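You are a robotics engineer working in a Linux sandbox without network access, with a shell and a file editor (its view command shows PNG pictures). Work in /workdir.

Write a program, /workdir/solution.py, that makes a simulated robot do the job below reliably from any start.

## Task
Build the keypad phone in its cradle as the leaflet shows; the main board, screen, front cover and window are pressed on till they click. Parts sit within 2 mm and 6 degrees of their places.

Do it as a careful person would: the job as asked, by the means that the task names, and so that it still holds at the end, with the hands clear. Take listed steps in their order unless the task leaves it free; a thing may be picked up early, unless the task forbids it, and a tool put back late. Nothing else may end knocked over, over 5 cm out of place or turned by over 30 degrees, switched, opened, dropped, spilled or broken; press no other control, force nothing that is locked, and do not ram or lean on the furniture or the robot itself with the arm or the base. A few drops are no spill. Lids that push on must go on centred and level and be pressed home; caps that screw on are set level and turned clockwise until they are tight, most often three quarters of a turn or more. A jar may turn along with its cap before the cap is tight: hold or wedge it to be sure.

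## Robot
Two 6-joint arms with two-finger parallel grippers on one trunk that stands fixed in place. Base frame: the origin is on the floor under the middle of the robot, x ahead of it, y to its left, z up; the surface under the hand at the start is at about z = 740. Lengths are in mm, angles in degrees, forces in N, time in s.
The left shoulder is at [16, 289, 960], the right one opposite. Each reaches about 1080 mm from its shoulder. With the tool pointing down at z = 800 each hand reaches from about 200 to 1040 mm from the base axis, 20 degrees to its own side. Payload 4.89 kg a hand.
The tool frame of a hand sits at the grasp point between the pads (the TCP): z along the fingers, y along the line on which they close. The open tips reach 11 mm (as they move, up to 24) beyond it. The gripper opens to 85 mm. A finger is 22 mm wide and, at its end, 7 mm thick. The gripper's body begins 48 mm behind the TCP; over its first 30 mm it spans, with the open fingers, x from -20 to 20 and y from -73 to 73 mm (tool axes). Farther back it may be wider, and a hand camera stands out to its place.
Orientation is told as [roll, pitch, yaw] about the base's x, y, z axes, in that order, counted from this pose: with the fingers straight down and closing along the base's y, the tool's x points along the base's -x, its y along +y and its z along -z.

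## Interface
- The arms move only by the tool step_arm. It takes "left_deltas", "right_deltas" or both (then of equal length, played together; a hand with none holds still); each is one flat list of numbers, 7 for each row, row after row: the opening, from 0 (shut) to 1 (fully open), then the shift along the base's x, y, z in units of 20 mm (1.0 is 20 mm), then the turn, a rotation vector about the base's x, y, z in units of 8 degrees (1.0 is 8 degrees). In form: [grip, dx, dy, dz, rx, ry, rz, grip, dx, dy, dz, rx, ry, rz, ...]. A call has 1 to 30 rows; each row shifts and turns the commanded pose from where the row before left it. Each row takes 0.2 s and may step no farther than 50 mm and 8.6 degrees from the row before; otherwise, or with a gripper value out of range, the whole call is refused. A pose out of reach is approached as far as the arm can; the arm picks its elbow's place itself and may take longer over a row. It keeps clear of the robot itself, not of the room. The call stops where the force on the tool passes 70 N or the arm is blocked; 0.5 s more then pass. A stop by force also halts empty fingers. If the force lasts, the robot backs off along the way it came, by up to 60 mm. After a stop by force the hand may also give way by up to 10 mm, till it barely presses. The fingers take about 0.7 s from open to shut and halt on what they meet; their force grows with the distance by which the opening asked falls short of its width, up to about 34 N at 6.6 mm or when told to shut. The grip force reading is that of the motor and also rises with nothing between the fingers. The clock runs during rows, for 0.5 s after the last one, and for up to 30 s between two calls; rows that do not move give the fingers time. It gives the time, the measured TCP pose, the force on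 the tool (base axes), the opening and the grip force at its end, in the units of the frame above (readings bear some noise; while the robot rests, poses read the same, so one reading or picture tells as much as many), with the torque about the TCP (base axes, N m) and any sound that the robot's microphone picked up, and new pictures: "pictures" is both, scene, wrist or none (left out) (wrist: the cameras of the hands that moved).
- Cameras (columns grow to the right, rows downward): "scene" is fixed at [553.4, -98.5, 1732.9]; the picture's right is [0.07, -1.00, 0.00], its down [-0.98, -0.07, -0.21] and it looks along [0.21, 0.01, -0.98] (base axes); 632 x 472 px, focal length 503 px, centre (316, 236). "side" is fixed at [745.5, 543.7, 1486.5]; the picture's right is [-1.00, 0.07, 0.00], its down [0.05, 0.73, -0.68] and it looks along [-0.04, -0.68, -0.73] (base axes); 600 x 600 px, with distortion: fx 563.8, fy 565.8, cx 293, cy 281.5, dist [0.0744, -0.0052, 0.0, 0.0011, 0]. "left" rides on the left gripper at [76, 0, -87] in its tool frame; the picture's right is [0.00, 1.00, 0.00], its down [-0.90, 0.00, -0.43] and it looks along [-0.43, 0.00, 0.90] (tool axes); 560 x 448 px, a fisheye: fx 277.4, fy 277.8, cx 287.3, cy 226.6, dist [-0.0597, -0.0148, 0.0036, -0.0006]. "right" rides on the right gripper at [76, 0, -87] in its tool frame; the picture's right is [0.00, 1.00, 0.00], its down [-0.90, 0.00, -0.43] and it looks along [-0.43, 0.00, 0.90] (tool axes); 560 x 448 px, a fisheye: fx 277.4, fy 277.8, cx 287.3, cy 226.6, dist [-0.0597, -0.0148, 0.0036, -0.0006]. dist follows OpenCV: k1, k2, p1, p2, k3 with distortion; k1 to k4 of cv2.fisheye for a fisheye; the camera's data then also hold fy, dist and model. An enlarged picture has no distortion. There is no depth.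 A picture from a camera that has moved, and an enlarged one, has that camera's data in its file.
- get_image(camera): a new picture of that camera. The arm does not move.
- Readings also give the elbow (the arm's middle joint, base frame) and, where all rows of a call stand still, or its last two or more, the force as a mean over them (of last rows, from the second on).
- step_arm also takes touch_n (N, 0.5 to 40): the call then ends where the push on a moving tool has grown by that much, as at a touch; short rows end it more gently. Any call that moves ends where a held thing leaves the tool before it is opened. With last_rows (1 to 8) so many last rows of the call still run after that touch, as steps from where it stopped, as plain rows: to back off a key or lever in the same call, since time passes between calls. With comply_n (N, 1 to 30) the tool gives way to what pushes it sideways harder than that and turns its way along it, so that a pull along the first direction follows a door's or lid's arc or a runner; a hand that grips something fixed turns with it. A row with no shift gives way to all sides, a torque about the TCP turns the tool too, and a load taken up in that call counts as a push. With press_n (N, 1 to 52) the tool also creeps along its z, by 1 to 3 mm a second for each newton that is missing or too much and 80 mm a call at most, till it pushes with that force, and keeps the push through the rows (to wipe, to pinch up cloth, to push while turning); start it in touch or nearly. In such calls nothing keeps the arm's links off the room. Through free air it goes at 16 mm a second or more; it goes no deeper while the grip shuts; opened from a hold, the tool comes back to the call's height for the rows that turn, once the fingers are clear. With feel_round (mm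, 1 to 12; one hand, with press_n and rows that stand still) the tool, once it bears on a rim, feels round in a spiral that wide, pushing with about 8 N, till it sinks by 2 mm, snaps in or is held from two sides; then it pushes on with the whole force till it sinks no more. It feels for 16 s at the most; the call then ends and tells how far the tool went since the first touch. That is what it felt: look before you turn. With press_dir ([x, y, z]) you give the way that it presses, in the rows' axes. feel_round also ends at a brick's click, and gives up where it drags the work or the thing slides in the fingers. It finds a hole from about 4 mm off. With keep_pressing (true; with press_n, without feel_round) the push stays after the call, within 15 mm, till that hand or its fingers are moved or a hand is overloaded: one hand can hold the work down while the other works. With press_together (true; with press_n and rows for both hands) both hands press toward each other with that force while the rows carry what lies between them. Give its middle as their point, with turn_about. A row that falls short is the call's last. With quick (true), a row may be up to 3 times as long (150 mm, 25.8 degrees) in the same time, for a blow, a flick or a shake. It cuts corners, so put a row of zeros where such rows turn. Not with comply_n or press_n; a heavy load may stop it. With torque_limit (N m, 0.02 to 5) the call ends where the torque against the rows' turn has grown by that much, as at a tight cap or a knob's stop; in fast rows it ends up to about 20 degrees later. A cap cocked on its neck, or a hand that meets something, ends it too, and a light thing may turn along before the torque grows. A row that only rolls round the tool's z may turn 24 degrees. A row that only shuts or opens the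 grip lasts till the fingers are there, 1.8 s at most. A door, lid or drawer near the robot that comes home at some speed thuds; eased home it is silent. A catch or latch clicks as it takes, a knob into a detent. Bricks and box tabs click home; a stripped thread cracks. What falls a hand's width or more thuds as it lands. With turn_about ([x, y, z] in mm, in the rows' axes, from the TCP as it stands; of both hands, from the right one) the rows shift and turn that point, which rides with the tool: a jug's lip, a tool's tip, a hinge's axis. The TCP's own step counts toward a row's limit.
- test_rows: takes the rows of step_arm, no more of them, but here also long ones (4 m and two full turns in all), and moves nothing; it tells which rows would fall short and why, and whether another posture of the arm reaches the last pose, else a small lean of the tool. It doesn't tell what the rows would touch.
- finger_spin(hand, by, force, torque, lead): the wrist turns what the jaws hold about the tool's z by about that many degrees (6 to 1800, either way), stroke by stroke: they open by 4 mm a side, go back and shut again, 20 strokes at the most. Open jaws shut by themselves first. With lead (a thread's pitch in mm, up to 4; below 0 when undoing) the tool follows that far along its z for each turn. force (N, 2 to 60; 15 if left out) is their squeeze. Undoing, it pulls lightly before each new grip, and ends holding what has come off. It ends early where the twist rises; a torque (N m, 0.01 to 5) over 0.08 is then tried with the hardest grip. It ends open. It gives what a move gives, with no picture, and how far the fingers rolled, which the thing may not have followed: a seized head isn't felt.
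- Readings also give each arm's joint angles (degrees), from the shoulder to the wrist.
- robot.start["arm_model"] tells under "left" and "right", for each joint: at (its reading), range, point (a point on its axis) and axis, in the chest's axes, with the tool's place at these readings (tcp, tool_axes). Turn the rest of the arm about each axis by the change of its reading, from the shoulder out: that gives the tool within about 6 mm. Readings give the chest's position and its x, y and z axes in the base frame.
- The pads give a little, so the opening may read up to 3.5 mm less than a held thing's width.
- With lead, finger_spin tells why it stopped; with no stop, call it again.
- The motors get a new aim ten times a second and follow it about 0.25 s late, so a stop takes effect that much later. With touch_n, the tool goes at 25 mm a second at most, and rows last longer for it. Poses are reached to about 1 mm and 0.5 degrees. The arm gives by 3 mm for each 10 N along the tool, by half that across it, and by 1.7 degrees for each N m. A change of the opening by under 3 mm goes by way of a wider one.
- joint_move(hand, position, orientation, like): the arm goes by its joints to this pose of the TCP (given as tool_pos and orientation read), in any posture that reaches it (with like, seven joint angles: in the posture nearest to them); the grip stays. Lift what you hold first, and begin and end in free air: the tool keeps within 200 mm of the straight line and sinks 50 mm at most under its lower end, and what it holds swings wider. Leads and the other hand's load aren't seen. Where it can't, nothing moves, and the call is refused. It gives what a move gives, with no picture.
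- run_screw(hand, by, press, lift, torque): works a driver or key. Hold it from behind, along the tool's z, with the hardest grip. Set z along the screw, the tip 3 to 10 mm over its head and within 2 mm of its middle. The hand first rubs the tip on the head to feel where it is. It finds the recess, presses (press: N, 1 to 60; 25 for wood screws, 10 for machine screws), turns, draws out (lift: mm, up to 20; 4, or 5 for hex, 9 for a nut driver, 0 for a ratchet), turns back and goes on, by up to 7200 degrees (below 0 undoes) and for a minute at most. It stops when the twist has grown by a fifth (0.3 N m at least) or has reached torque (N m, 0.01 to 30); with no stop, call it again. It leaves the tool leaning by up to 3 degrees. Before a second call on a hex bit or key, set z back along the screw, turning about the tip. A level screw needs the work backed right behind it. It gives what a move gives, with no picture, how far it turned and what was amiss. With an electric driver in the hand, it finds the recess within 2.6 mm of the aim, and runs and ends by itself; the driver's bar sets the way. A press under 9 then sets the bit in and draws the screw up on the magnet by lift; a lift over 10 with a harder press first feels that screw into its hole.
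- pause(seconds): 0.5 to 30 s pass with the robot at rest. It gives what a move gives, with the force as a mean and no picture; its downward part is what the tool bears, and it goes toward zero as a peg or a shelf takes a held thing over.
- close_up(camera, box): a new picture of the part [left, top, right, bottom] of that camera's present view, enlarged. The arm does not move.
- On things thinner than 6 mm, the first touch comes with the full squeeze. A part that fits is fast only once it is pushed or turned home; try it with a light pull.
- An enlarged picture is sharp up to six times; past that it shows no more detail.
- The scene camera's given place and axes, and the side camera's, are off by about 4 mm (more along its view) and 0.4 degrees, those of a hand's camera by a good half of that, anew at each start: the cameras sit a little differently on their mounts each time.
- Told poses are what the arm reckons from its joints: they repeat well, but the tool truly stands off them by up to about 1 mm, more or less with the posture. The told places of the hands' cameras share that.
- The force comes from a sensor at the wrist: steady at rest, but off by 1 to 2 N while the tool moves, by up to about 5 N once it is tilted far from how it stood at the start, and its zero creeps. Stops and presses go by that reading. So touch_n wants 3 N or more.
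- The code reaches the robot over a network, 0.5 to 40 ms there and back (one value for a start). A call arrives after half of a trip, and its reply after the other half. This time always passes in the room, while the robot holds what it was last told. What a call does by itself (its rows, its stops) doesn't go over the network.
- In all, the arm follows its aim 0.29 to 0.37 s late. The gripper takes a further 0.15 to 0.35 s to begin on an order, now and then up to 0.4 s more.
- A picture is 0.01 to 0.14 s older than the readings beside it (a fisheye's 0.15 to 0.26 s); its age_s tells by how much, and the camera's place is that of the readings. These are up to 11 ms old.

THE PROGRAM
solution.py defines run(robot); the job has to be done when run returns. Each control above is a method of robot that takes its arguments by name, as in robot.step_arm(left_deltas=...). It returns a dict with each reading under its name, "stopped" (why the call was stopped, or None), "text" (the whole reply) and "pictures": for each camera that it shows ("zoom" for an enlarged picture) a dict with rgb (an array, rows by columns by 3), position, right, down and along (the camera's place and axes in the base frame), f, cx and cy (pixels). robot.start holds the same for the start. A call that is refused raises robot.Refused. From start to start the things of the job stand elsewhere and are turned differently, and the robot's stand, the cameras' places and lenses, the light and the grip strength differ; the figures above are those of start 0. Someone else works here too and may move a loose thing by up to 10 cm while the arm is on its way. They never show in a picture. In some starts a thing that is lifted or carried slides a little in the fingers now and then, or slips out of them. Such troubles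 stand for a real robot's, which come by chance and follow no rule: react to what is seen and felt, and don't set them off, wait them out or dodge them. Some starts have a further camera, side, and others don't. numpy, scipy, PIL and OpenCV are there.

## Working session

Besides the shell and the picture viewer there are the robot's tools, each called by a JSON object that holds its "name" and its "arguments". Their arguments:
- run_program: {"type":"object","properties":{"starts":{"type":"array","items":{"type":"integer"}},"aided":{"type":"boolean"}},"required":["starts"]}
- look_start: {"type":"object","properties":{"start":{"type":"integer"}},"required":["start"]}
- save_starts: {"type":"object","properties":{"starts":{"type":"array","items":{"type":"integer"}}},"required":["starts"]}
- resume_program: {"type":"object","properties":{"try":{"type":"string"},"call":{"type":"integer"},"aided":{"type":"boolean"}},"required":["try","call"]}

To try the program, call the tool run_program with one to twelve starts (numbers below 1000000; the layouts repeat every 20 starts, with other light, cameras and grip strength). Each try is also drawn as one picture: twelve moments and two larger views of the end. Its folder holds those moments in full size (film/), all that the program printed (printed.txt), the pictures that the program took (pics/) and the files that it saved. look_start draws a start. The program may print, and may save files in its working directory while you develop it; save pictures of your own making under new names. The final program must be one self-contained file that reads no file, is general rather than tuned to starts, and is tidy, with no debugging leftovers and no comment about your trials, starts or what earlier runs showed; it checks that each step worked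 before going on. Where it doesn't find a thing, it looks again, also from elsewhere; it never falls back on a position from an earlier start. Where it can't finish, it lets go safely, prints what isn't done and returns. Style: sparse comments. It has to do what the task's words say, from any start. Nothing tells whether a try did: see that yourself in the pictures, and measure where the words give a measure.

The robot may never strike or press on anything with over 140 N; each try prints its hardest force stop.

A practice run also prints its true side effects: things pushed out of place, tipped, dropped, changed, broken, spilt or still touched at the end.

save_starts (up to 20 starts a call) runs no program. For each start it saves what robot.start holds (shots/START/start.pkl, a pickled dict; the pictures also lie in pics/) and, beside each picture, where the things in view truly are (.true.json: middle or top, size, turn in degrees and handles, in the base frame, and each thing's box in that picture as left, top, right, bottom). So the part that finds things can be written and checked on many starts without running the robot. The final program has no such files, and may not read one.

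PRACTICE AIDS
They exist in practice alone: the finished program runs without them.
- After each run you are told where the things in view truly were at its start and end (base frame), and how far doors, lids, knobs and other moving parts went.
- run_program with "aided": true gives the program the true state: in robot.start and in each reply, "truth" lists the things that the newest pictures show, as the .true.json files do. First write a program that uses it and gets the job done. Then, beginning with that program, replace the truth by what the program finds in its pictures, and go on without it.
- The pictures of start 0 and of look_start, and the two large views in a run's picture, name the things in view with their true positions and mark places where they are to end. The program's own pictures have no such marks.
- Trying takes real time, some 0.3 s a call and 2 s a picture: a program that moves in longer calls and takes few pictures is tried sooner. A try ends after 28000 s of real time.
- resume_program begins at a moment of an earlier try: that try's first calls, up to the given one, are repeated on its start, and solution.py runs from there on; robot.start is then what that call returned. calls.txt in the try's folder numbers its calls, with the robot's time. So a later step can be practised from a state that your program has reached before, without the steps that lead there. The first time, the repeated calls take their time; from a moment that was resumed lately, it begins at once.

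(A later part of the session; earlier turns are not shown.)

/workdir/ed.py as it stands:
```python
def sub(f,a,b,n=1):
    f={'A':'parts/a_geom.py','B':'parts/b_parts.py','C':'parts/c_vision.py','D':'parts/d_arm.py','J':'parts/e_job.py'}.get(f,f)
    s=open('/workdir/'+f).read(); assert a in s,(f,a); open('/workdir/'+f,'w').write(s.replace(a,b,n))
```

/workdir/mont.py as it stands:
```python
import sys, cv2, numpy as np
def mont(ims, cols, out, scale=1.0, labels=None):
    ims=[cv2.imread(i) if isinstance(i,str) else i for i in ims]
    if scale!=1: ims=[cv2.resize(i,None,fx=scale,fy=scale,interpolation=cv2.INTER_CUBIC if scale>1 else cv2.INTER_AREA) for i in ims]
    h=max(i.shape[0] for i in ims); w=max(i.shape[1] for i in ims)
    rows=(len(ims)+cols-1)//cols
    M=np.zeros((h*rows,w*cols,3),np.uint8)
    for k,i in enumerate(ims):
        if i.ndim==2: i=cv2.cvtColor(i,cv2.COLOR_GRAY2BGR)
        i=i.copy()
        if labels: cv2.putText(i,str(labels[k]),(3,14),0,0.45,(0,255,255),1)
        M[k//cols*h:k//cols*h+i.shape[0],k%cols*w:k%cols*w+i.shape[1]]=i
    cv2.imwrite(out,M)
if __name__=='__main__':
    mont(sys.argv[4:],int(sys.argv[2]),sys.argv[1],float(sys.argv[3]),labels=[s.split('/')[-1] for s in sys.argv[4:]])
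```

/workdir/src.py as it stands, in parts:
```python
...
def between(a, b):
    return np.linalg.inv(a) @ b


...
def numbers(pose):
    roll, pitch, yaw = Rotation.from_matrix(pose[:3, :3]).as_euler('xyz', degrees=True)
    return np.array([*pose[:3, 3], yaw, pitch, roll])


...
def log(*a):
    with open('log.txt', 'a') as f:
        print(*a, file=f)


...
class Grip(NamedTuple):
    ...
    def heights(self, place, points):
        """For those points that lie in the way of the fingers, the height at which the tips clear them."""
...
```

{"name": "run_program", "arguments": {"starts": [94,95,96,97,98,99,100,101,500114,730017,311119,900000]}}

```text
start 94: the program ran to its end; ended at 822 s after 440 calls; force stops 0; side effects: none; picture: runs/064_start94/film.png
truly, at the start (base frame, mm): back shell middle [620.0, 37.0, 745.0], turned 90.0 degrees; slim battery middle [783.0, 351.0, 754.0], turned -60.0 degrees; round loudspeaker middle [712.0, 355.0, 754.0], turned -60.0 degrees; vibration motor middle [731.0, 322.0, 754.0], turned -60.0 degrees; square camera middle [751.0, 287.0, 754.0], turned -60.0 degrees; torch lamp middle [669.0, 330.0, 754.0], turned -60.0 degrees; earpiece middle [688.0, 297.0, 753.0], turned -60.0 degrees; microphone middle [707.0, 262.0, 753.0], turned -60.0 degrees; number keypad middle [751.0, -126.0, 754.0], turned -96.0 degrees; call keypad middle [817.0, -212.0, 754.0], turned -96.0 degrees; main board middle [633.0, 266.0, 752.0], turned -60.0 degrees; small screen middle [825.0, -142.0, 753.0], turned -96.0 degrees; front cover middle [662.0, -172.0, 749.0], turned 60.0 degrees; screen window middle [744.0, -194.0, 752.0], turned -96.0 degrees; small parts board middle [707.0, 308.0, 745.0],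 turned -60.0 degrees; fascia parts board middle [737.0, -161.0, 745.0], turned -96.0 degrees
truly, at the end (base frame, mm): back shell middle [741.0, 60.0, 757.0], turned -90.0 degrees; slim battery middle [741.0, 82.0, 756.0], turned -90.0 degrees; round loudspeaker middle [733.0, 41.0, 756.0], turned -90.0 degrees; vibration motor middle [754.0, 41.0, 756.0], turned -90.0 degrees; square camera middle [740.0, 22.0, 756.0], turned -90.0 degrees; torch lamp middle [741.0, 10.0, 756.0], turned -90.0 degrees; earpiece middle [741.0, 8.0, 762.0], turned -90.0 degrees; microphone middle [736.0, 112.0, 762.0], turned -89.0 degrees; number keypad middle [740.0, 92.0, 764.0], turned -90.0 degrees; call keypad middle [741.0, 68.0, 764.0], turned -90.0 degrees; main board middle [741.0, 60.0, 761.0], turned -90.0 degrees; small screen middle [740.0, 36.0, 762.0], turned -90.0 degrees; front cover middle [741.0, 60.0, 762.0], turned -90.0 degrees; screen window middle [741.0, 35.0, 767.0], turned -89.0 degrees; button cap middle [638.0, 515.0, 756.0], turned -90.0 degrees; charge display middle [705.0, 485.0, 754.0], turned -90.0 degrees
Trouble: stopped in row 14 (left hand): the held thing left the tool.
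The phone is built.

start 95: the program ran to its end; ended at 892 s after 460 calls; force stops 0; side effects: none; picture: runs/064_start95/film.png
truly, at the start (base frame, mm): back shell middle [572.0, 61.0, 745.0], turned 44.0 degrees; slim battery middle [777.0, 229.0, 754.0], turned -107.0 degrees; round loudspeaker middle [731.0, 283.0, 754.0], turned -107.0 degrees; vibration motor middle [719.0, 246.0, 754.0], turned -107.0 degrees; square camera middle [708.0, 208.0, 754.0], turned -107.0 degrees; torch lamp middle [683.0, 297.0, 754.0], turned -107.0 degrees; earpiece middle [672.0, 261.0, 753.0], turned -107.0 degrees; microphone middle [660.0, 223.0, 753.0], turned -107.0 degrees; number keypad middle [646.0, -95.0, 754.0], turned -92.0 degrees; call keypad middle [718.0, -176.0, 754.0], turned -92.0 degrees; main board middle [611.0, 280.0, 752.0], turned -107.0 degrees; small screen middle [720.0, -106.0, 753.0], turned -92.0 degrees; front cover middle [562.0, -128.0, 749.0], turned -92.0 degrees; screen window middle [643.0, -163.0, 752.0], turned -92.0 degrees; fascia parts board middle [634.0, -131.0, 745.0], turned -92.0 degrees; red scrap tray middle [730.0, -415.0, 750.0], turned -90.0 degrees
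truly, at the end (base frame, mm): back shell middle [690.0, 60.0, 757.0], turned -90.0 degrees; slim battery middle [690.0, 81.0, 756.0], turned -90.0 degrees; round loudspeaker middle [682.0, 40.0, 756.0], turned -90.0 degrees; vibration motor middle [703.0, 40.0, 756.0], turned -90.0 degrees; square camera middle [689.0, 21.0, 756.0], turned -90.0 degrees; torch lamp middle [689.0, 9.0, 756.0], turned -90.0 degrees; earpiece middle [690.0, 8.0, 762.0], turned -93.0 degrees; microphone middle [686.0, 112.0, 762.0], turned 90.0 degrees; number keypad middle [690.0, 91.0, 764.0], turned -90.0 degrees; call keypad middle [690.0, 67.0, 764.0], turned -91.0 degrees; main board middle [690.0, 59.0, 761.0], turned -90.0 degrees; small screen middle [690.0, 36.0, 762.0], turned -90.0 degrees; front cover middle [690.0, 60.0, 762.0], turned -90.0 degrees; screen window middle [690.0, 34.0, 767.0], turned -90.0 degrees; button cap middle [588.0, 515.0, 756.0], turned -90.0 degrees; charge display middle [655.0, 485.0, 754.0], turned -90.0 degrees
The phone is built.

start 96: the program ran to its end; ended at 810 s after 419 calls; force stops 0; side effects: none; picture: runs/064_start96/film.png
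truly, at the start (base frame, mm): back shell middle [610.0, 3.0, 745.0], turned -28.0 degrees; slim battery middle [849.0, 303.0, 754.0], turned -86.0 degrees; round loudspeaker middle [786.0, 336.0, 754.0], turned -86.0 degrees; vibration motor middle [789.0, 298.0, 754.0], turned -86.0 degrees; square camera middle [792.0, 258.0, 754.0], turned -86.0 degrees; torch lamp middle [736.0, 333.0, 754.0], turned -86.0 degrees; earpiece middle [739.0, 295.0, 753.0], turned -86.0 degrees; microphone middle [742.0, 255.0, 753.0], turned -86.0 degrees; number keypad middle [702.0, -124.0, 754.0], turned -82.0 degrees; call keypad middle [786.0, -192.0, 754.0], turned -82.0 degrees; main board middle [676.0, 290.0, 752.0], turned -86.0 degrees; small screen middle [777.0, -122.0, 753.0], turned -82.0 degrees; front cover middle [593.0, -188.0, 749.0], turned -69.0 degrees; screen window middle [711.0, -192.0, 752.0], turned -82.0 degrees; small parts board middle [761.0, 296.0, 745.0], turned -86.0 degrees; button cap middle [638.0, 515.0, 756.0], turned -90.0 degrees
truly, at the end (base frame, mm): back shell middle [741.0, 60.0, 757.0], turned -90.0 degrees; slim battery middle [741.0, 82.0, 756.0], turned -90.0 degrees; round loudspeaker middle [733.0, 41.0, 756.0], turned -90.0 degrees; vibration motor middle [754.0, 41.0, 756.0], turned -90.0 degrees; square camera middle [741.0, 22.0, 756.0], turned -90.0 degrees; torch lamp middle [741.0, 10.0, 756.0], turned -90.0 degrees; earpiece middle [741.0, 8.0, 762.0], turned -88.0 degrees; microphone middle [736.0, 112.0, 762.0], turned -89.0 degrees; number keypad middle [740.0, 92.0, 764.0], turned -90.0 degrees; call keypad middle [740.0, 68.0, 764.0], turned -90.0 degrees; main board middle [741.0, 60.0, 761.0], turned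 -90.0 degrees; small screen middle [741.0, 36.0, 762.0], turned -90.0 degrees; front cover middle [741.0, 60.0, 762.0], turned -90.0 degrees; screen window middle [741.0, 35.0, 767.0], turned -90.0 degrees; button cap middle [638.0, 515.0, 756.0], turned -90.0 degrees; charge display middle [705.0, 485.0, 754.0], turned -90.0 degrees
The phone is built.

start 97: the program ran to its end; ended at 955 s after 483 calls; force stops 0; side effects: none; picture: runs/064_start97/film.png
truly, at the start (base frame, mm): back shell middle [915.0, 119.0, 745.0], turned 87.0 degrees; slim battery middle [760.0, 339.0, 754.0], turned -77.0 degrees; round loudspeaker middle [694.0, 363.0, 754.0], turned -77.0 degrees; vibration motor middle [702.0, 326.0, 754.0], turned -77.0 degrees; square camera middle [711.0, 287.0, 754.0], turned -77.0 degrees; torch lamp middle [645.0, 352.0, 754.0], turned -77.0 degrees; earpiece middle [653.0, 315.0, 753.0], turned -77.0 degrees; microphone middle [662.0, 276.0, 753.0], turned -77.0 degrees; number keypad middle [731.0, -91.0, 754.0], turned -110.0 degrees; call keypad middle [774.0, -190.0, 754.0], turned -110.0 degrees; main board middle [592.0, 301.0, 752.0], turned -77.0 degrees; small screen middle [798.0, -124.0, 753.0], turned -110.0 degrees; front cover middle [609.0, -109.0, 749.0], turned -4.0 degrees; screen window middle [707.0, -155.0, 752.0], turned -110.0 degrees; red scrap tray middle [780.0, -365.0, 750.0], turned -90.0 degrees; fascia parts board middle [709.0, -122.0, 745.0], turned -110.0 degrees
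truly, at the end (base frame, mm): back shell middle [741.0, 109.0, 757.0], turned -90.0 degrees; slim battery middle [740.0, 131.0, 756.0], turned -90.0 degrees; round loudspeaker middle [732.0, 90.0, 756.0], turned -90.0 degrees; vibration motor middle [753.0, 90.0, 756.0], turned -90.0 degrees; square camera middle [740.0, 71.0, 756.0], turned -90.0 degrees; torch lamp middle [740.0, 59.0, 756.0], turned -90.0 degrees; earpiece middle [740.0, 57.0, 762.0], turned -90.0 degrees; microphone middle [736.0, 162.0, 762.0], turned -91.0 degrees; number keypad middle [740.0, 141.0, 764.0], turned -90.0 degrees; call keypad middle [741.0, 117.0, 764.0], turned -90.0 degrees; main board middle [741.0, 109.0, 761.0], turned -90.0 degrees; small screen middle [740.0, 85.0, 762.0], turned -90.0 degrees; front cover middle [741.0, 109.0, 762.0], turned -90.0 degrees; screen window middle [741.0, 84.0, 767.0], turned -89.0 degrees; button cap middle [638.0, 565.0, 756.0], turned -90.0 degrees; charge display middle [705.0, 535.0, 754.0], turned -90.0 degrees
Trouble: the earpiece is not in its seat.
Trouble: the fingers missed the earpiece.
Trouble: the fingers missed the earpiece.
The phone is built.

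start 98: the program ran to its end; ended at 800 s after 430 calls; force stops 0; side effects: none; picture: runs/064_start98/film.png
truly, at the start (base frame, mm): back shell middle [661.0, 88.0, 745.0], turned 115.0 degrees; slim battery middle [848.0, 269.0, 754.0], turned -84.0 degrees; round loudspeaker middle [784.0, 300.0, 754.0], turned -84.0 degrees; vibration motor middle [788.0, 262.0, 754.0], turned -84.0 degrees; square camera middle [792.0, 222.0, 754.0], turned -84.0 degrees; torch lamp middle [734.0, 294.0, 754.0], turned -84.0 degrees; earpiece middle [738.0, 256.0, 753.0], turned -84.0 degrees; microphone middle [743.0, 217.0, 753.0], turned -84.0 degrees; number keypad middle [767.0, -192.0, 754.0], turned -101.0 degrees; call keypad middle [825.0, -283.0, 754.0], turned -101.0 degrees; main board middle [676.0, 249.0, 752.0], turned -84.0 degrees; small screen middle [839.0, -214.0, 753.0], turned -101.0 degrees; front cover middle [643.0, -204.0, 749.0], turned -54.0 degrees; screen window middle [753.0, -258.0, 752.0], turned -101.0 degrees; small parts board middle [760.0, 259.0, 745.0], turned -84.0 degrees; charge display middle [755.0, 435.0, 754.0], turned -90.0 degrees
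truly, at the end (base frame, mm): back shell middle [791.0, 10.0, 757.0], turned -90.0 degrees; slim battery middle [791.0, 33.0, 756.0], turned -90.0 degrees; round loudspeaker middle [783.0, -8.0, 756.0], turned -90.0 degrees; vibration motor middle [804.0, -8.0, 756.0], turned -90.0 degrees; square camera middle [791.0, -28.0, 756.0], turned -89.0 degrees; torch lamp middle [790.0, -40.0, 756.0], turned -90.0 degrees; earpiece middle [791.0, -41.0, 762.0], turned -90.0 degrees; microphone middle [786.0, 62.0, 762.0], turned -92.0 degrees; number keypad middle [791.0, 42.0, 764.0], turned -90.0 degrees; call keypad middle [791.0, 18.0, 764.0], turned -90.0 degrees; main board middle [791.0, 10.0, 761.0], turned -90.0 degrees; small screen middle [791.0, -14.0, 762.0], turned -90.0 degrees; front cover middle [791.0, 10.0, 762.0], turned -90.0 degrees; screen window middle [790.0, -15.0, 767.0], turned -89.0 degrees; button cap middle [688.0, 465.0, 756.0], turned -90.0 degrees; charge display middle [755.0, 435.0, 754.0], turned -90.0 degrees
The phone is built.

start 99: the program ran to its end; ended at 926 s after 477 calls; force stops 0; side effects: none; picture: runs/064_start99/film.png
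truly, at the start (base frame, mm): back shell middle [725.0, 157.0, 745.0], turned 174.0 degrees; slim battery middle [860.0, 303.0, 754.0], turned -97.0 degrees; round loudspeaker middle [805.0, 348.0, 754.0], turned -97.0 degrees; vibration motor middle [800.0, 311.0, 754.0], turned -97.0 degrees; square camera middle [795.0, 271.0, 754.0], turned -97.0 degrees; torch lamp middle [755.0, 354.0, 754.0], turned -97.0 degrees; earpiece middle [750.0, 317.0, 753.0], turned -97.0 degrees; microphone middle [746.0, 277.0, 753.0], turned -97.0 degrees; number keypad middle [802.0, -46.0, 754.0], turned -117.0 degrees; call keypad middle [833.0, -150.0, 754.0], turned -117.0 degrees; main board middle [688.0, 324.0, 752.0], turned -97.0 degrees; small screen middle [865.0, -88.0, 753.0], turned -117.0 degrees; front cover middle [712.0, -40.0, 749.0], turned -117.0 degrees; screen window middle [771.0, -107.0, 752.0], turned -117.0 degrees; fascia parts board middle [776.0, -73.0, 745.0], turned -117.0 degrees; small parts board middle [772.0, 314.0, 745.0], turned -97.0 degrees
truly, at the end (base frame, mm): back shell middle [840.0, 110.0, 757.0], turned -90.0 degrees; slim battery middle [840.0, 132.0, 756.0], turned -90.0 degrees; round loudspeaker middle [832.0, 91.0, 756.0], turned -89.0 degrees; vibration motor middle [853.0, 90.0, 756.0], turned -90.0 degrees; square camera middle [840.0, 71.0, 756.0], turned -90.0 degrees; torch lamp middle [840.0, 59.0, 756.0], turned -90.0 degrees; earpiece middle [840.0, 57.0, 762.0], turned -90.0 degrees; microphone middle [836.0, 162.0, 762.0], turned -88.0 degrees; number keypad middle [840.0, 142.0, 764.0], turned -91.0 degrees; call keypad middle [840.0, 117.0, 764.0], turned -90.0 degrees; main board middle [840.0, 110.0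, 761.0], turned -90.0 degrees; small screen middle [840.0, 86.0, 762.0], turned -90.0 degrees; front cover middle [840.0, 110.0, 762.0], turned -90.0 degrees; screen window middle [840.0, 84.0, 767.0], turned -91.0 degrees; button cap middle [738.0, 565.0, 756.0], turned -90.0 degrees; small parts board middle [772.0, 314.0, 745.0], turned -97.0 degrees
Trouble: stopped in row 5 (left hand): the held thing left the tool.
The phone is built.

start 100: the program ran to its end; ended at 856 s after 441 calls; force stops 0; side effects: none; picture: runs/064_start100/film.png
truly, at the start (base frame, mm): back shell middle [677.0, -52.0, 745.0], turned 163.0 degrees; slim battery middle [809.0, 106.0, 754.0], turned -114.0 degrees; round loudspeaker middle [770.0, 166.0, 754.0], turned -114.0 degrees; vibration motor middle [754.0, 131.0, 754.0], turned -114.0 degrees; square camera middle [738.0, 95.0, 754.0], turned -114.0 degrees; torch lamp middle [724.0, 186.0, 754.0], turned -114.0 degrees; earpiece middle [709.0, 152.0, 753.0], turned -114.0 degrees; microphone middle [692.0, 115.0, 753.0], turned -114.0 degrees; number keypad middle [775.0, -223.0, 754.0], turned -102.0 degrees; call keypad middle [833.0, -314.0, 754.0], turned -102.0 degrees; main board middle [651.0, 178.0, 752.0], turned -114.0 degrees; small screen middle [847.0, -246.0, 753.0], turned -102.0 degrees; front cover middle [645.0, -251.0, 749.0], turned 16.0 degrees; screen window middle [761.0, -289.0, 752.0], turned -102.0 degrees; small parts board middle [729.0, 143.0, 745.0], turned -114.0 degrees; button cap middle [688.0, 365.0, 756.0], turned -90.0 degrees
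truly, at the end (base frame, mm): back shell middle [790.0, -90.0, 757.0], turned -90.0 degrees; slim battery middle [790.0, -68.0, 756.0], turned -90.0 degrees; round loudspeaker middle [782.0, -109.0, 756.0], turned -90.0 degrees; vibration motor middle [803.0, -109.0, 756.0], turned -90.0 degrees; square camera middle [790.0, -129.0, 756.0], turned -90.0 degrees; torch lamp middle [790.0, -141.0, 756.0], turned -90.0 degrees; earpiece middle [791.0, -143.0, 762.0], turned -89.0 degrees; microphone middle [786.0, -38.0, 762.0], turned -90.0 degrees; number keypad middle [791.0, -59.0, 764.0], turned -90.0 degrees; call keypad middle [791.0, -83.0, 764.0], turned -91.0 degrees; main board middle [790.0, -91.0, 761.0], turned -90.0 degrees; small screen middle [790.0, -114.0, 762.0], turned -90.0 degrees; front cover middle [790.0, -90.0, 762.0], turned -90.0 degrees; screen window middle [790.0, -116.0, 767.0], turned -90.0 degrees; power bank lid middle [670.0, 590.0, 747.0], turned -90.0 degrees; button cap middle [688.0, 365.0, 756.0], turned -90.0 degrees
The phone is built.

start 101: the program ran to its end; ended at 832 s after 433 calls; force stops 0; side effects: none; picture: runs/064_start101/film.png
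truly, at the start (base frame, mm): back shell middle [634.0, -55.0, 745.0], turned -14.0 degrees; slim battery middle [799.0, 78.0, 754.0], turned -97.0 degrees; round loudspeaker middle [745.0, 124.0, 754.0], turned -97.0 degrees; vibration motor middle [740.0, 86.0, 754.0], turned -97.0 degrees; square camera middle [735.0, 46.0, 754.0], turned -97.0 degrees; torch lamp middle [695.0, 130.0, 754.0], turned -97.0 degrees; earpiece middle [690.0, 92.0, 753.0], turned -97.0 degrees; microphone middle [685.0, 53.0, 753.0], turned -97.0 degrees; number keypad middle [845.0, -291.0, 754.0], turned -95.0 degrees; call keypad middle [912.0, -375.0, 754.0], turned -95.0 degrees; main board middle [628.0, 101.0, 752.0], turned -97.0 degrees; small screen middle [919.0, -306.0, 753.0], turned -95.0 degrees; front cover middle [730.0, -315.0, 749.0], turned -14.0 degrees; screen window middle [838.0, -358.0, 752.0], turned -95.0 degrees; fascia parts board middle [832.0, -325.0, 745.0], turned -95.0 degrees; red scrap tray middle [780.0, -565.0, 750.0], turned -90.0 degrees
truly, at the end (base frame, mm): back shell middle [740.0, -90.0, 757.0], turned -90.0 degrees; slim battery middle [739.0, -68.0, 756.0], turned -90.0 degrees; round loudspeaker middle [732.0, -109.0, 756.0], turned -90.0 degrees; vibration motor middle [752.0, -108.0, 756.0], turned -90.0 degrees; square camera middle [739.0, -128.0, 756.0], turned -90.0 degrees; torch lamp middle [739.0, -140.0, 756.0], turned -90.0 degrees; earpiece middle [740.0, -142.0, 762.0], turned -90.0 degrees; microphone middle [736.0, -38.0, 762.0], turned -90.0 degrees; number keypad middle [740.0, -58.0, 764.0], turned -90.0 degrees; call keypad middle [739.0, -82.0, 764.0], turned -90.0 degrees; main board middle [740.0, -90.0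, 761.0], turned -90.0 degrees; small screen middle [740.0, -114.0, 762.0], turned -90.0 degrees; front cover middle [740.0, -90.0, 762.0], turned -90.0 degrees; screen window middle [740.0, -115.0, 767.0], turned -90.0 degrees; power bank lid middle [620.0, 590.0, 747.0], turned -90.0 degrees; button cap middle [638.0, 365.0, 756.0], turned -90.0 degrees
The phone is built.

start 500114: the program ran to its end; ended at 854 s after 442 calls; force stops 0; side effects: none; picture: runs/064_start500114/film.png
truly, at the start (base frame, mm): back shell middle [620.0, 37.0, 745.0], turned 90.0 degrees; slim battery middle [783.0, 351.0, 754.0], turned -60.0 degrees; round loudspeaker middle [712.0, 355.0, 754.0], turned -60.0 degrees; vibration motor middle [731.0, 322.0, 754.0], turned -60.0 degrees; square camera middle [751.0, 287.0, 754.0], turned -60.0 degrees; torch lamp middle [669.0, 330.0, 754.0], turned -60.0 degrees; earpiece middle [688.0, 297.0, 753.0], turned -60.0 degrees; microphone middle [707.0, 262.0, 753.0], turned -60.0 degrees; number keypad middle [751.0, -126.0, 754.0], turned -96.0 degrees; call keypad middle [817.0, -212.0, 754.0], turned -96.0 degrees; main board middle [633.0, 266.0, 752.0], turned -60.0 degrees; small screen middle [825.0, -142.0, 753.0], turned -96.0 degrees; front cover middle [662.0, -172.0, 749.0], turned 60.0 degrees; screen window middle [744.0, -194.0, 752.0], turned -96.0 degrees; fascia parts board middle [737.0, -161.0, 745.0], turned -96.0 degrees; small parts board middle [707.0, 308.0, 745.0], turned -60.0 degrees
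truly, at the end (base frame, mm): back shell middle [740.0, 60.0, 757.0], turned -90.0 degrees; slim battery middle [740.0, 82.0, 756.0], turned -91.0 degrees; round loudspeaker middle [732.0, 41.0, 756.0], turned -90.0 degrees; vibration motor middle [753.0, 41.0, 756.0], turned -90.0 degrees; square camera middle [740.0, 22.0, 756.0], turned -91.0 degrees; torch lamp middle [740.0, 10.0, 756.0], turned -89.0 degrees; earpiece middle [740.0, 8.0, 762.0], turned -92.0 degrees; microphone middle [737.0, 112.0, 762.0], turned -90.0 degrees; number keypad middle [741.0, 92.0, 764.0], turned -91.0 degrees; call keypad middle [740.0, 68.0, 764.0], turned -91.0 degrees; main board middle [740.0, 60.0, 761.0], turned -90.0 degrees; small screen middle [740.0, 36.0, 762.0], turned -90.0 degrees; front cover middle [740.0, 60.0, 762.0], turned -91.0 degrees; screen window middle [740.0, 35.0, 767.0], turned -88.0 degrees; button cap middle [638.0, 515.0, 756.0], turned -90.0 degrees; charge display middle [705.0, 485.0, 754.0], turned -90.0 degrees
The phone is built.

start 730017: the program ran to its end; ended at 913 s after 463 calls; force stops 0; side effects: none; picture: runs/064_start730017/film.png
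truly, at the start (base frame, mm): back shell middle [915.0, 119.0, 745.0], turned 87.0 degrees; slim battery middle [760.0, 339.0, 754.0], turned -77.0 degrees; round loudspeaker middle [694.0, 363.0, 754.0], turned -77.0 degrees; vibration motor middle [702.0, 326.0, 754.0], turned -77.0 degrees; square camera middle [711.0, 287.0, 754.0], turned -77.0 degrees; torch lamp middle [645.0, 352.0, 754.0], turned -77.0 degrees; earpiece middle [653.0, 315.0, 753.0], turned -77.0 degrees; microphone middle [662.0, 276.0, 753.0], turned -77.0 degrees; number keypad middle [731.0, -91.0, 754.0], turned -110.0 degrees; call keypad middle [774.0, -190.0, 754.0], turned -110.0 degrees; main board middle [592.0, 301.0, 752.0], turned -77.0 degrees; small screen middle [798.0, -124.0, 753.0], turned -110.0 degrees; front cover middle [609.0, -109.0, 749.0], turned -4.0 degrees; screen window middle [707.0, -155.0, 752.0], turned -110.0 degrees; fascia parts board middle [709.0, -122.0, 745.0], turned -110.0 degrees; small parts board middle [675.0, 320.0, 745.0], turned -77.0 degrees
truly, at the end (base frame, mm): back shell middle [740.0, 110.0, 757.0], turned -90.0 degrees; slim battery middle [741.0, 132.0, 756.0], turned -90.0 degrees; round loudspeaker middle [732.0, 91.0, 756.0], turned -90.0 degrees; vibration motor middle [753.0, 91.0, 756.0], turned -90.0 degrees; square camera middle [740.0, 72.0, 756.0], turned -90.0 degrees; torch lamp middle [740.0, 60.0, 756.0], turned -89.0 degrees; earpiece middle [740.0, 58.0, 762.0], turned -92.0 degrees; microphone middle [736.0, 162.0, 762.0], turned -91.0 degrees; number keypad middle [740.0, 142.0, 764.0], turned -90.0 degrees; call keypad middle [740.0, 118.0, 764.0], turned -90.0 degrees; main board middle [740.0, 110.0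, 761.0], turned -90.0 degrees; small screen middle [740.0, 86.0, 762.0], turned -90.0 degrees; front cover middle [740.0, 110.0, 762.0], turned -90.0 degrees; screen window middle [740.0, 85.0, 767.0], turned -90.0 degrees; charge display middle [705.0, 535.0, 754.0], turned -90.0 degrees; small parts board middle [675.0, 320.0, 745.0], turned -77.0 degrees
Trouble: stopped in row 8 (left hand): the held thing left the tool.
The phone is built.

start 311119: the program ran to its end; ended at 900 s after 466 calls; force stops 0; side effects: none; picture: runs/064_start311119/film.png
truly, at the start (base frame, mm): back shell middle [725.0, 157.0, 745.0], turned 174.0 degrees; slim battery middle [860.0, 303.0, 754.0], turned -97.0 degrees; round loudspeaker middle [805.0, 348.0, 754.0], turned -97.0 degrees; vibration motor middle [800.0, 311.0, 754.0], turned -97.0 degrees; square camera middle [795.0, 271.0, 754.0], turned -97.0 degrees; torch lamp middle [755.0, 354.0, 754.0], turned -97.0 degrees; earpiece middle [750.0, 317.0, 753.0], turned -97.0 degrees; microphone middle [746.0, 277.0, 753.0], turned -97.0 degrees; number keypad middle [802.0, -46.0, 754.0], turned -117.0 degrees; call keypad middle [833.0, -150.0, 754.0], turned -117.0 degrees; main board middle [688.0, 324.0, 752.0], turned -97.0 degrees; small screen middle [865.0, -88.0, 753.0], turned -117.0 degrees; front cover middle [712.0, -40.0, 749.0], turned -117.0 degrees; screen window middle [771.0, -107.0, 752.0], turned -117.0 degrees; button cap middle [738.0, 565.0, 756.0], turned -90.0 degrees; fascia parts board middle [776.0, -73.0, 745.0], turned -117.0 degrees
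truly, at the end (base frame, mm): back shell middle [840.0, 110.0, 757.0], turned -90.0 degrees; slim battery middle [840.0, 132.0, 756.0], turned -90.0 degrees; round loudspeaker middle [832.0, 92.0, 756.0], turned -89.0 degrees; vibration motor middle [853.0, 91.0, 756.0], turned -90.0 degrees; square camera middle [840.0, 72.0, 756.0], turned -89.0 degrees; torch lamp middle [840.0, 60.0, 756.0], turned -90.0 degrees; earpiece middle [840.0, 58.0, 762.0], turned -89.0 degrees; microphone middle [836.0, 162.0, 762.0], turned -88.0 degrees; number keypad middle [840.0, 142.0, 764.0], turned -90.0 degrees; call keypad middle [840.0, 118.0, 764.0], turned -90.0 degrees; main board middle [840.0, 110.0, 761.0], turned -90.0 degrees; small screen middle [840.0, 86.0, 762.0], turned -90.0 degrees; front cover middle [840.0, 110.0, 762.0], turned -90.0 degrees; screen window middle [840.0, 85.0, 767.0], turned -91.0 degrees; button cap middle [738.0, 565.0, 756.0], turned -90.0 degrees; small parts board middle [772.0, 314.0, 745.0], turned -97.0 degrees
The phone is built.

start 900000: the program ran to its end; ended at 900 s after 464 calls; force stops 0; side effects: none; picture: runs/064_start900000/film.png
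truly, at the start (base frame, mm): back shell middle [677.0, -52.0, 745.0], turned 163.0 degrees; slim battery middle [809.0, 106.0, 754.0], turned -114.0 degrees; round loudspeaker middle [770.0, 166.0, 754.0], turned -114.0 degrees; vibration motor middle [754.0, 131.0, 754.0], turned -114.0 degrees; square camera middle [738.0, 95.0, 754.0], turned -114.0 degrees; torch lamp middle [724.0, 186.0, 754.0], turned -114.0 degrees; earpiece middle [709.0, 152.0, 753.0], turned -114.0 degrees; microphone middle [692.0, 115.0, 753.0], turned -114.0 degrees; number keypad middle [775.0, -223.0, 754.0], turned -102.0 degrees; call keypad middle [833.0, -314.0, 754.0], turned -102.0 degrees; main board middle [651.0, 178.0, 752.0], turned -114.0 degrees; small screen middle [847.0, -246.0, 753.0], turned -102.0 degrees; front cover middle [645.0, -252.0, 749.0], turned 16.0 degrees; screen window middle [761.0, -289.0, 752.0], turned -102.0 degrees; fascia parts board middle [758.0, -256.0, 745.0], turned -102.0 degrees; button cap middle [688.0, 365.0, 756.0], turned -90.0 degrees
truly, at the end (base frame, mm): back shell middle [790.0, -90.0, 757.0], turned -90.0 degrees; slim battery middle [789.0, -68.0, 756.0], turned -90.0 degrees; round loudspeaker middle [781.0, -108.0, 756.0], turned -89.0 degrees; vibration motor middle [803.0, -109.0, 756.0], turned -90.0 degrees; square camera middle [790.0, -128.0, 756.0], turned -90.0 degrees; torch lamp middle [790.0, -140.0, 756.0], turned -90.0 degrees; earpiece middle [789.0, -142.0, 762.0], turned -90.0 degrees; microphone middle [786.0, -38.0, 762.0], turned -88.0 degrees; number keypad middle [790.0, -58.0, 764.0], turned -90.0 degrees; call keypad middle [790.0, -82.0, 764.0], turned -90.0 degrees; main board middle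 [790.0, -90.0, 761.0], turned -90.0 degrees; small screen middle [790.0, -114.0, 762.0], turned -91.0 degrees; front cover middle [790.0, -90.0, 762.0], turned -90.0 degrees; screen window middle [790.0, -115.0, 767.0], turned -91.0 degrees; power bank lid middle [670.0, 590.0, 747.0], turned -90.0 degrees; button cap middle [688.0, 365.0, 756.0], turned -90.0 degrees
Trouble: stopped in row 7 (right hand): the held thing left the tool.
The phone is built.
```

```bash
cd /workdir && python3 - <<'E'
import cv2,glob,numpy as np
fs=sorted(glob.glob('runs/064_start95/pics/*.png'))
print(len(fs))
sel=fs[-56:-24]
ims=[]
for f in sel:
    im=cv2.imread(f); im=cv2.resize(im,(200,160)); cv2.putText(im,f.split('/')[-1][:8],(3,12),0,.4,(0,255,255),1); ims.append(im)
rows=[np.hstack(ims[i:i+8]) for i in range(0,32,8)]
cv2.imwrite('v/a.png',np.vstack(rows))
E
ls start0/pics; ls | head -100 | tr '\n' ' '
```

```text
121
000_left.json
000_left.png
000_right.json
000_right.png
000_scene.json
000_scene.png
000_side.json
000_side.png
NOTES.md after.sh base0.py bias.py body1.py build.py bundle.py bundle2.py cal6.pkl cmp.py cols.pkl crop.py dev.py dims.py e1.py ed.py fitdev.py lg.sh m1.py m2.py m3.py m4.py m5.py m6.py mats.pkl mkx.py mont.py new.pkl off.py old.pkl part.sh parts parts_029 parts_038 parts_039 parts_042 parts_043 parts_048 parts_051 parts_052 parts_054 parts_057 parts_059 parts_062 pics pics.sh redo.py rel.py resume.py runs shelldims.py shellfit.pkl shellfit2.pkl shots show.py solution.py src.py st.py start0 stats.py t1.py t10.py t11.py t12.py t13.py t14.py t15.py t16.py t17.py t18.py t19.py t2.py t20.py t21.py t22.py t23.py t24.py t25.py t26.py t27.py t28.py t29.py t3.py t30.py t4.py t40.py t41.py t42.py t43.py t44.py t45.py t5.py t6.py t7.py t8.py t9.py v x_body.py x_body.txt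 x_collect.py 
```

View /workdir/v/a.png

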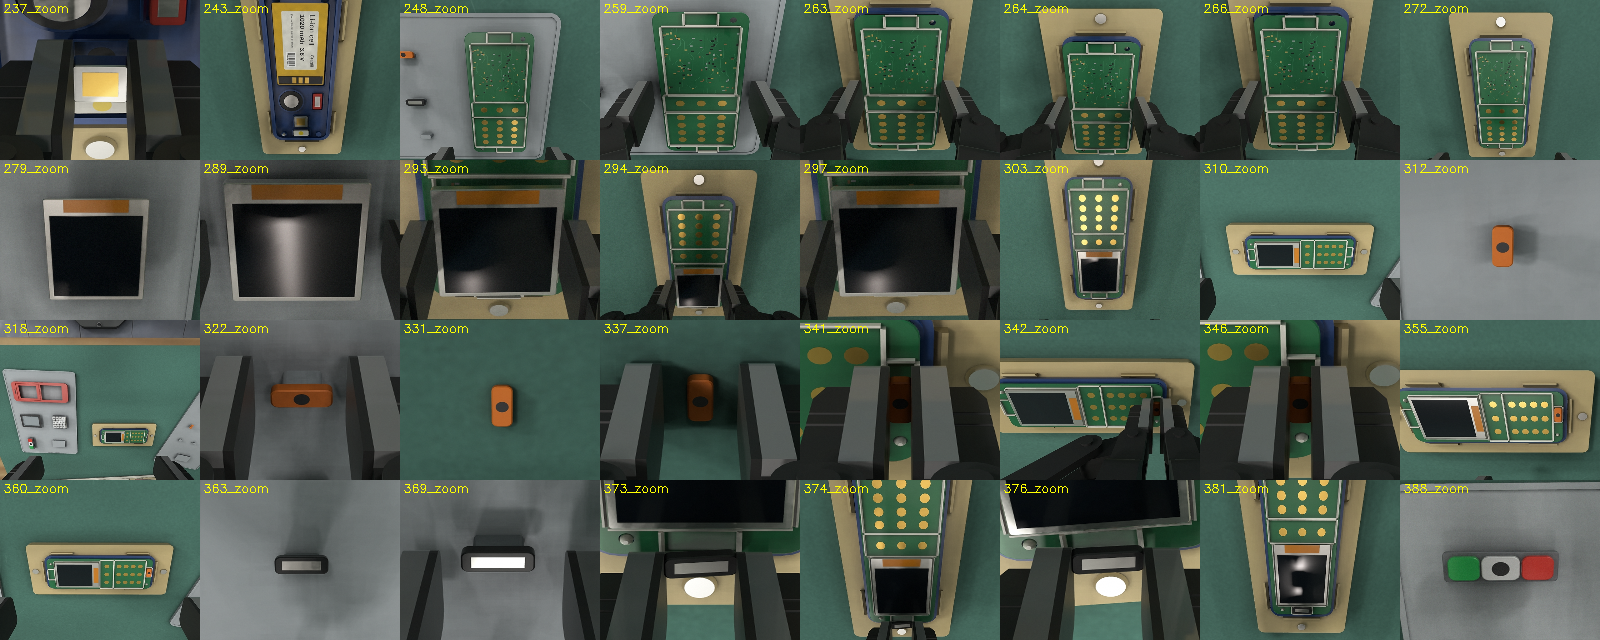

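```bash
cd /workdir && cp solution.py solution_064.py && cat build.py && cat dev.py | head -120; cat part.sh
```

```text
"""build.py [dev|final] [main file]: joins parts/*.py into src.py and solution.py"""
import sys,glob,re
mode=sys.argv[1] if len(sys.argv)>1 else 'dev'
files=sorted(glob.glob('/workdir/parts/*.py'))
s=''.join(open(f).read() for f in files)
open('/workdir/src.py','w').write(s)
for extra in sys.argv[2:]: s+='\n\n'+open(extra).read()
if mode=='final':
    s=re.sub(r'#DEV\{.*?#DEV\}\n','',s,flags=re.S)
    s=''.join(l for l in s.splitlines(True) if '#DEV' not in l)
    s=re.sub(r'\n{4,}','\n\n\n',s).rstrip()+'\n'
if mode!='src': open('/workdir/solution.py','w').write(s)
import json, glob, numpy as np, pickle, cv2
from mont import mont
def truth(i):
    T={}
    for f in glob.glob(f'/workdir/shots/{i}/pics/*.true.json'):
        for t in json.load(open(f))['things']: T[t['name']]=t
    return T
def start(i): return pickle.load(open(f'/workdir/shots/{i}/start.pkl','rb'))
def proj(c,P):
    v=(np.asarray(P,float)-c['position'])@np.array([c['right'],c['down'],c['along']]).T
    x,y,z=v[...,0],v[...,1],v[...,2]; m=c.get('model'); fy=c.get('fy',c['f'])
    if m=='fisheye':
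        r=np.hypot(x,y)+1e-9; th=np.arctan2(r,z); k=c['dist']; td=th*(1+k[0]*th**2+k[1]*th**4+k[2]*th**6+k[3]*th**8); a,b=td*x/r,td*y/r
    else:
        a,b=x/z,y/z
        if m:
            k=c['dist']; r2=a*a+b*b; s=1+k[0]*r2+k[1]*r2*r2+k[4]*r2**3
            a,b=a*s+2*k[2]*a*b+k[3]*(r2+2*a*a),b*s+k[2]*(r2+2*b*b)+2*k[3]*a*b
    return np.stack([c['cx']+c['f']*a,c['cy']+fy*b],-1)
def ortho(c,x0,x1,y0,y1,z,res):
    X,Y=np.meshgrid(np.arange(x1,x0,-res),np.arange(y1,y0,-res),indexing='ij')
    U=proj(c,np.stack([X,Y,np.full_like(X,z,dtype=float)],-1)).astype(np.float32)
    return cv2.remap(c['rgb'],U[...,0],U[...,1],cv2.INTER_LINEAR)
#!/bin/bash
# part.sh RUN 'part' lines
grep -v -e '^      #' -e '  seen' -e 'phone:' /workdir/runs/$1/log.txt | sed -n "/^PART $2/,\$p" | sed -E 's/ box .*//; s/ +/ /g; s/np.float64\(([-0-9]+\.[0-9]{1,2})[0-9]*\)/\1/g; s/(lean=-?[0-9]+\)) .*/\1/; s/ -?0\.( |\])/ 0\1/g' | cut -c1-130 | tr '\n' '|' | sed 's/| \[picture \([0-9]*\)[^|]*/ <\1>/g' | tr '|' '\n' | head -${3:-30}
```

```bash
cd /workdir && grep -n -A22 "def terrain" parts/e_job.py; grep -n -A22 "def choose_grip" parts/e_job.py | grep DEV; grep -n "def log" -A8 parts/*.py | head -30; for r in $(ls -d runs/05[0-9]_* runs/06[0-2]_*); do [ -f $r/log.txt ] && awk -v r=$r '/^PART/{p=$2" "$3; n=0} /Grip\(/{ if(n==0 && $0 ~ /room=(6|[4578]|[0-9]+\.)/) print r, p, substr($0,1,140); n++}' $r/log.txt; done | cut -c1-190 | head -30
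```

```text
371:    def terrain(self, part):
372-        """Points on all that is known to stand about the part."""
373-        cradle, middle = self.places[CRADLE], self.places[part][:2, 3]
374-        poses = {other: cradle @ self.seat_of(other) for other in self.built} | self.others(part)
375-        flats = self.trays() + [(home, np.multiply(other.size[:2], 0.7)) for other, home in self.homes.items()]
376-        flats.append((frame(*middle, cradle[2, 3] - STAND_TOP - 1.5), (140, 140)))
377-        points = np.concatenate([apply(pose, other.relief) for other, pose in poses.items()]
378-                                + [apply(pose, slab(0, 0, 0, *size)) for pose, size in flats])
379-        return points[np.linalg.norm(points[:, :2] - middle, axis=1) < part.radius + 30]
380-
381-    def choose_grip(self, part):
382-        """The usual grip, unless something is in the way of the fingers or it has failed."""
383-        place, usual, terrain = self.places[part], usual_grip(part), self.terrain(part)
384-        floor = -0.6 if place[2, 3] < TABLE + 7 else -9.0
385-        options = []
386-        for grip in (usual, *other_grips(part, place)):
387-            tips = max(grip.tips, floor, grip.heights(place, terrain).max(initial=-9) + 0.2)
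388-            cost = max(0, tips - usual.tips) / 3 + 2 * max(0, tips - part.rim + (1.5 if grip.lean else 2.9))
389-            cost += sum(grip.likeness(old) for old in self.tried if isinstance(old, Grip))
390-            if grip is not usual:
391-                cost += 0.7 + 0.6 * abs(grip.shift) / part.radius + 0.5 * (grip.turn % 30 != 0) + 0.02 * abs(grip.lean)
392-                hand = place @ self.hold_for(part, grip)
393-                cost += 0.4 * max(0, self.arm.strain(hand) - 0.5) + 2 * max(0, tilt_of(hand) - 38)
396-        log('  grip', np.array(grip), 'costs', np.sort([o[0] for o in options])[:4], 'usual', round(options[0][0], 2))  #DEV
parts/d_arm.py:173:def log(*a):
parts/d_arm.py-174-    with open('log.txt', 'a') as f:
parts/d_arm.py-175-        print(*a, file=f)
parts/d_arm.py-176-
parts/d_arm.py-177-
parts/d_arm.py-178-def keep(picture, arm, box):
parts/d_arm.py-179-    CALLS[0] += 1
parts/d_arm.py-180-    m = {k: v for k, v in picture.items() if k != 'rgb'}
parts/d_arm.py-181-    m.update(png=cv2.imencode('.png', np.clip(picture['rgb'] + .5, 0, 255).astype(np.uint8))[1], hand=arm.pose, w=arm.width, mount=arm.mount.copy(), arm=arm.name, tag=TAG[0], box=box)
```

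```bash
cd /workdir && python3 - <<'E'
from ed import sub
sub('J', """        log('  grip', np.array(grip), 'costs',""", """        log('  home', part in self.homes and numbers(between(place, self.homes[part])), 'high', np.sort(usual.heights(place, terrain))[-3:])  #DEV
        log('  grip', np.array(grip), 'costs',""")
E
echo "ORDER_ALL = ORDER
Job.assemble = (lambda f: lambda self, parts: f(self, parts[:9]))(Job.assemble)
Job.refasten = lambda self, part: None" > x_short.py && python3 build.py dev x_short.py && python3 -c "import solution"
```

```text
(no output)
```

{"name": "run_program", "arguments": {"starts": [95], "aided": true}}

```text
start 95: the program ran to its end; ended at 597 s after 303 calls; force stops 0; side effects: none; picture: runs/065_start95/film.png
truly, at the start (base frame, mm): back shell middle [572.0, 61.0, 745.0], turned 44.0 degrees; slim battery middle [777.0, 229.0, 754.0], turned -107.0 degrees; round loudspeaker middle [731.0, 283.0, 754.0], turned -107.0 degrees; vibration motor middle [719.0, 246.0, 754.0], turned -107.0 degrees; square camera middle [708.0, 208.0, 754.0], turned -107.0 degrees; torch lamp middle [683.0, 297.0, 754.0], turned -107.0 degrees; earpiece middle [672.0, 261.0, 753.0], turned -107.0 degrees; microphone middle [660.0, 223.0, 753.0], turned -107.0 degrees; number keypad middle [646.0, -95.0, 754.0], turned -92.0 degrees; call keypad middle [718.0, -176.0, 754.0], turned -92.0 degrees; main board middle [611.0, 280.0, 752.0], turned -107.0 degrees; small screen middle [720.0, -106.0, 753.0], turned -92.0 degrees; front cover middle [562.0, -128.0, 749.0], turned -92.0 degrees; screen window middle [643.0, -163.0, 752.0], turned -92.0 degrees; fascia parts board middle [634.0, -131.0, 745.0],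 turned -92.0 degrees; red scrap tray middle [730.0, -415.0, 750.0], turned -90.0 degrees
truly, at the end (base frame, mm): back shell middle [691.0, 60.0, 757.0], turned -90.0 degrees; slim battery middle [691.0, 82.0, 756.0], turned -90.0 degrees; round loudspeaker middle [682.0, 42.0, 756.0], turned -91.0 degrees; vibration motor middle [704.0, 42.0, 756.0], turned -90.0 degrees; square camera middle [690.0, 22.0, 756.0], turned -89.0 degrees; torch lamp middle [690.0, 10.0, 756.0], turned -90.0 degrees; earpiece middle [672.0, 261.0, 753.0], turned -107.0 degrees; microphone middle [687.0, 113.0, 762.0], turned -87.0 degrees; number keypad middle [646.0, -95.0, 754.0], turned -92.0 degrees; call keypad middle [718.0, -176.0, 754.0], turned -92.0 degrees; main board middle [691.0, 60.0, 761.0], turned -90.0 degrees; small screen middle [690.0, 36.0, 762.0], turned -90.0 degrees; front cover middle [562.0, -128.0, 749.0], turned -92.0 degrees; screen window middle [643.0, -163.0, 752.0], turned -92.0 degrees; button cap middle [588.0, 515.0, 756.0], turned -90.0 degrees; charge display middle [655.0, 485.0, 754.0], turned -90.0 degrees
Not built in: earpiece, call keypad, number keypad, front cover, window.
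```

```bash
cd /workdir && grep -E "^PART|  home|  grip" runs/065_start95/log.txt | sed -E 's/ +/ /g' | cut -c1-150
```

```text
PART back shell
 home False high [-0.1 -0.1 -0.1]
 grip [ 0. 0. 50. 1.3 9. 0. 0. ] costs [0. 0.7 0.82 0.82] usual 0.0
PART battery
 home [ 1.77 -0.73 0.08 -0.15 0. 0. ] high [-7.21 -7.21 -7.21]
 grip [ 0. 0. 34. 1.8 9. 0. 0. ] costs [0. 0.7 0.7 0.74] usual 0.0
PART vibration motor
 home [-0.06 -0.1 0.36 0.05 0. 0. ] high [-7.44 -7.44 -7.44]
 grip [0. 0. 7. 2. 9. 0. 0.] costs [0.28 0.7 0.71 0.9 ] usual 0.28
PART loudspeaker
 home [-0.58 0.13 0.01 -0.5 -0. -0. ] high [-7.6 -7.6 -7.6]
 grip [ 0. 0. 18.1 -0.3 9. 0. 0. ] costs [0. 0.7 0.7 0.71] usual 0.0
PART torch lamp
 home [-0.26 0.04 0.15 0.41 0. -0. ] high [-7.5 -7.5 -7.5]
 grip [90. 0. 6.1 1.9 9. 0. 0. ] costs [0.2 0.7 0.71 0.93] usual 0.2
PART camera
 home [-0.42 -0.44 0.58 -0.74 0. 0. ] high [-7.2 -7.2 -7.2]
 grip [ 0. -1.7 11. 2.2 9. 0. 0. ] costs [0.2 0.7 0.71 0.94] usual 0.2
PART main board
 home [ 3.86 -0.42 0.29 0.07 0. -0. ] high [-7.1 -7.1 -7.1]
 grip [ 0. 0. 45. -3.2 9. 0. 0. ] costs [0. 0.7 0.82 0.82] usual 0.0
PART screen
 home [-0.76 0.69 -0.32 -0.06 0. -0. ] high [-7.62 -7.62 -7.62]
 grip [ 0 0 36 0 9 0 0] costs [0. 0.7 0.7 0.75] usual 0.0
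PART microphone
 home [-0.21 -0.24 0.49 0.27 0. -0. ] high [-7.3 -7.3 -7.3]
 grip [90. 0. 5.08 0.1 9. 0. 0. ] costs [0. 0.7 0.7 0.94] usual 0.0
```

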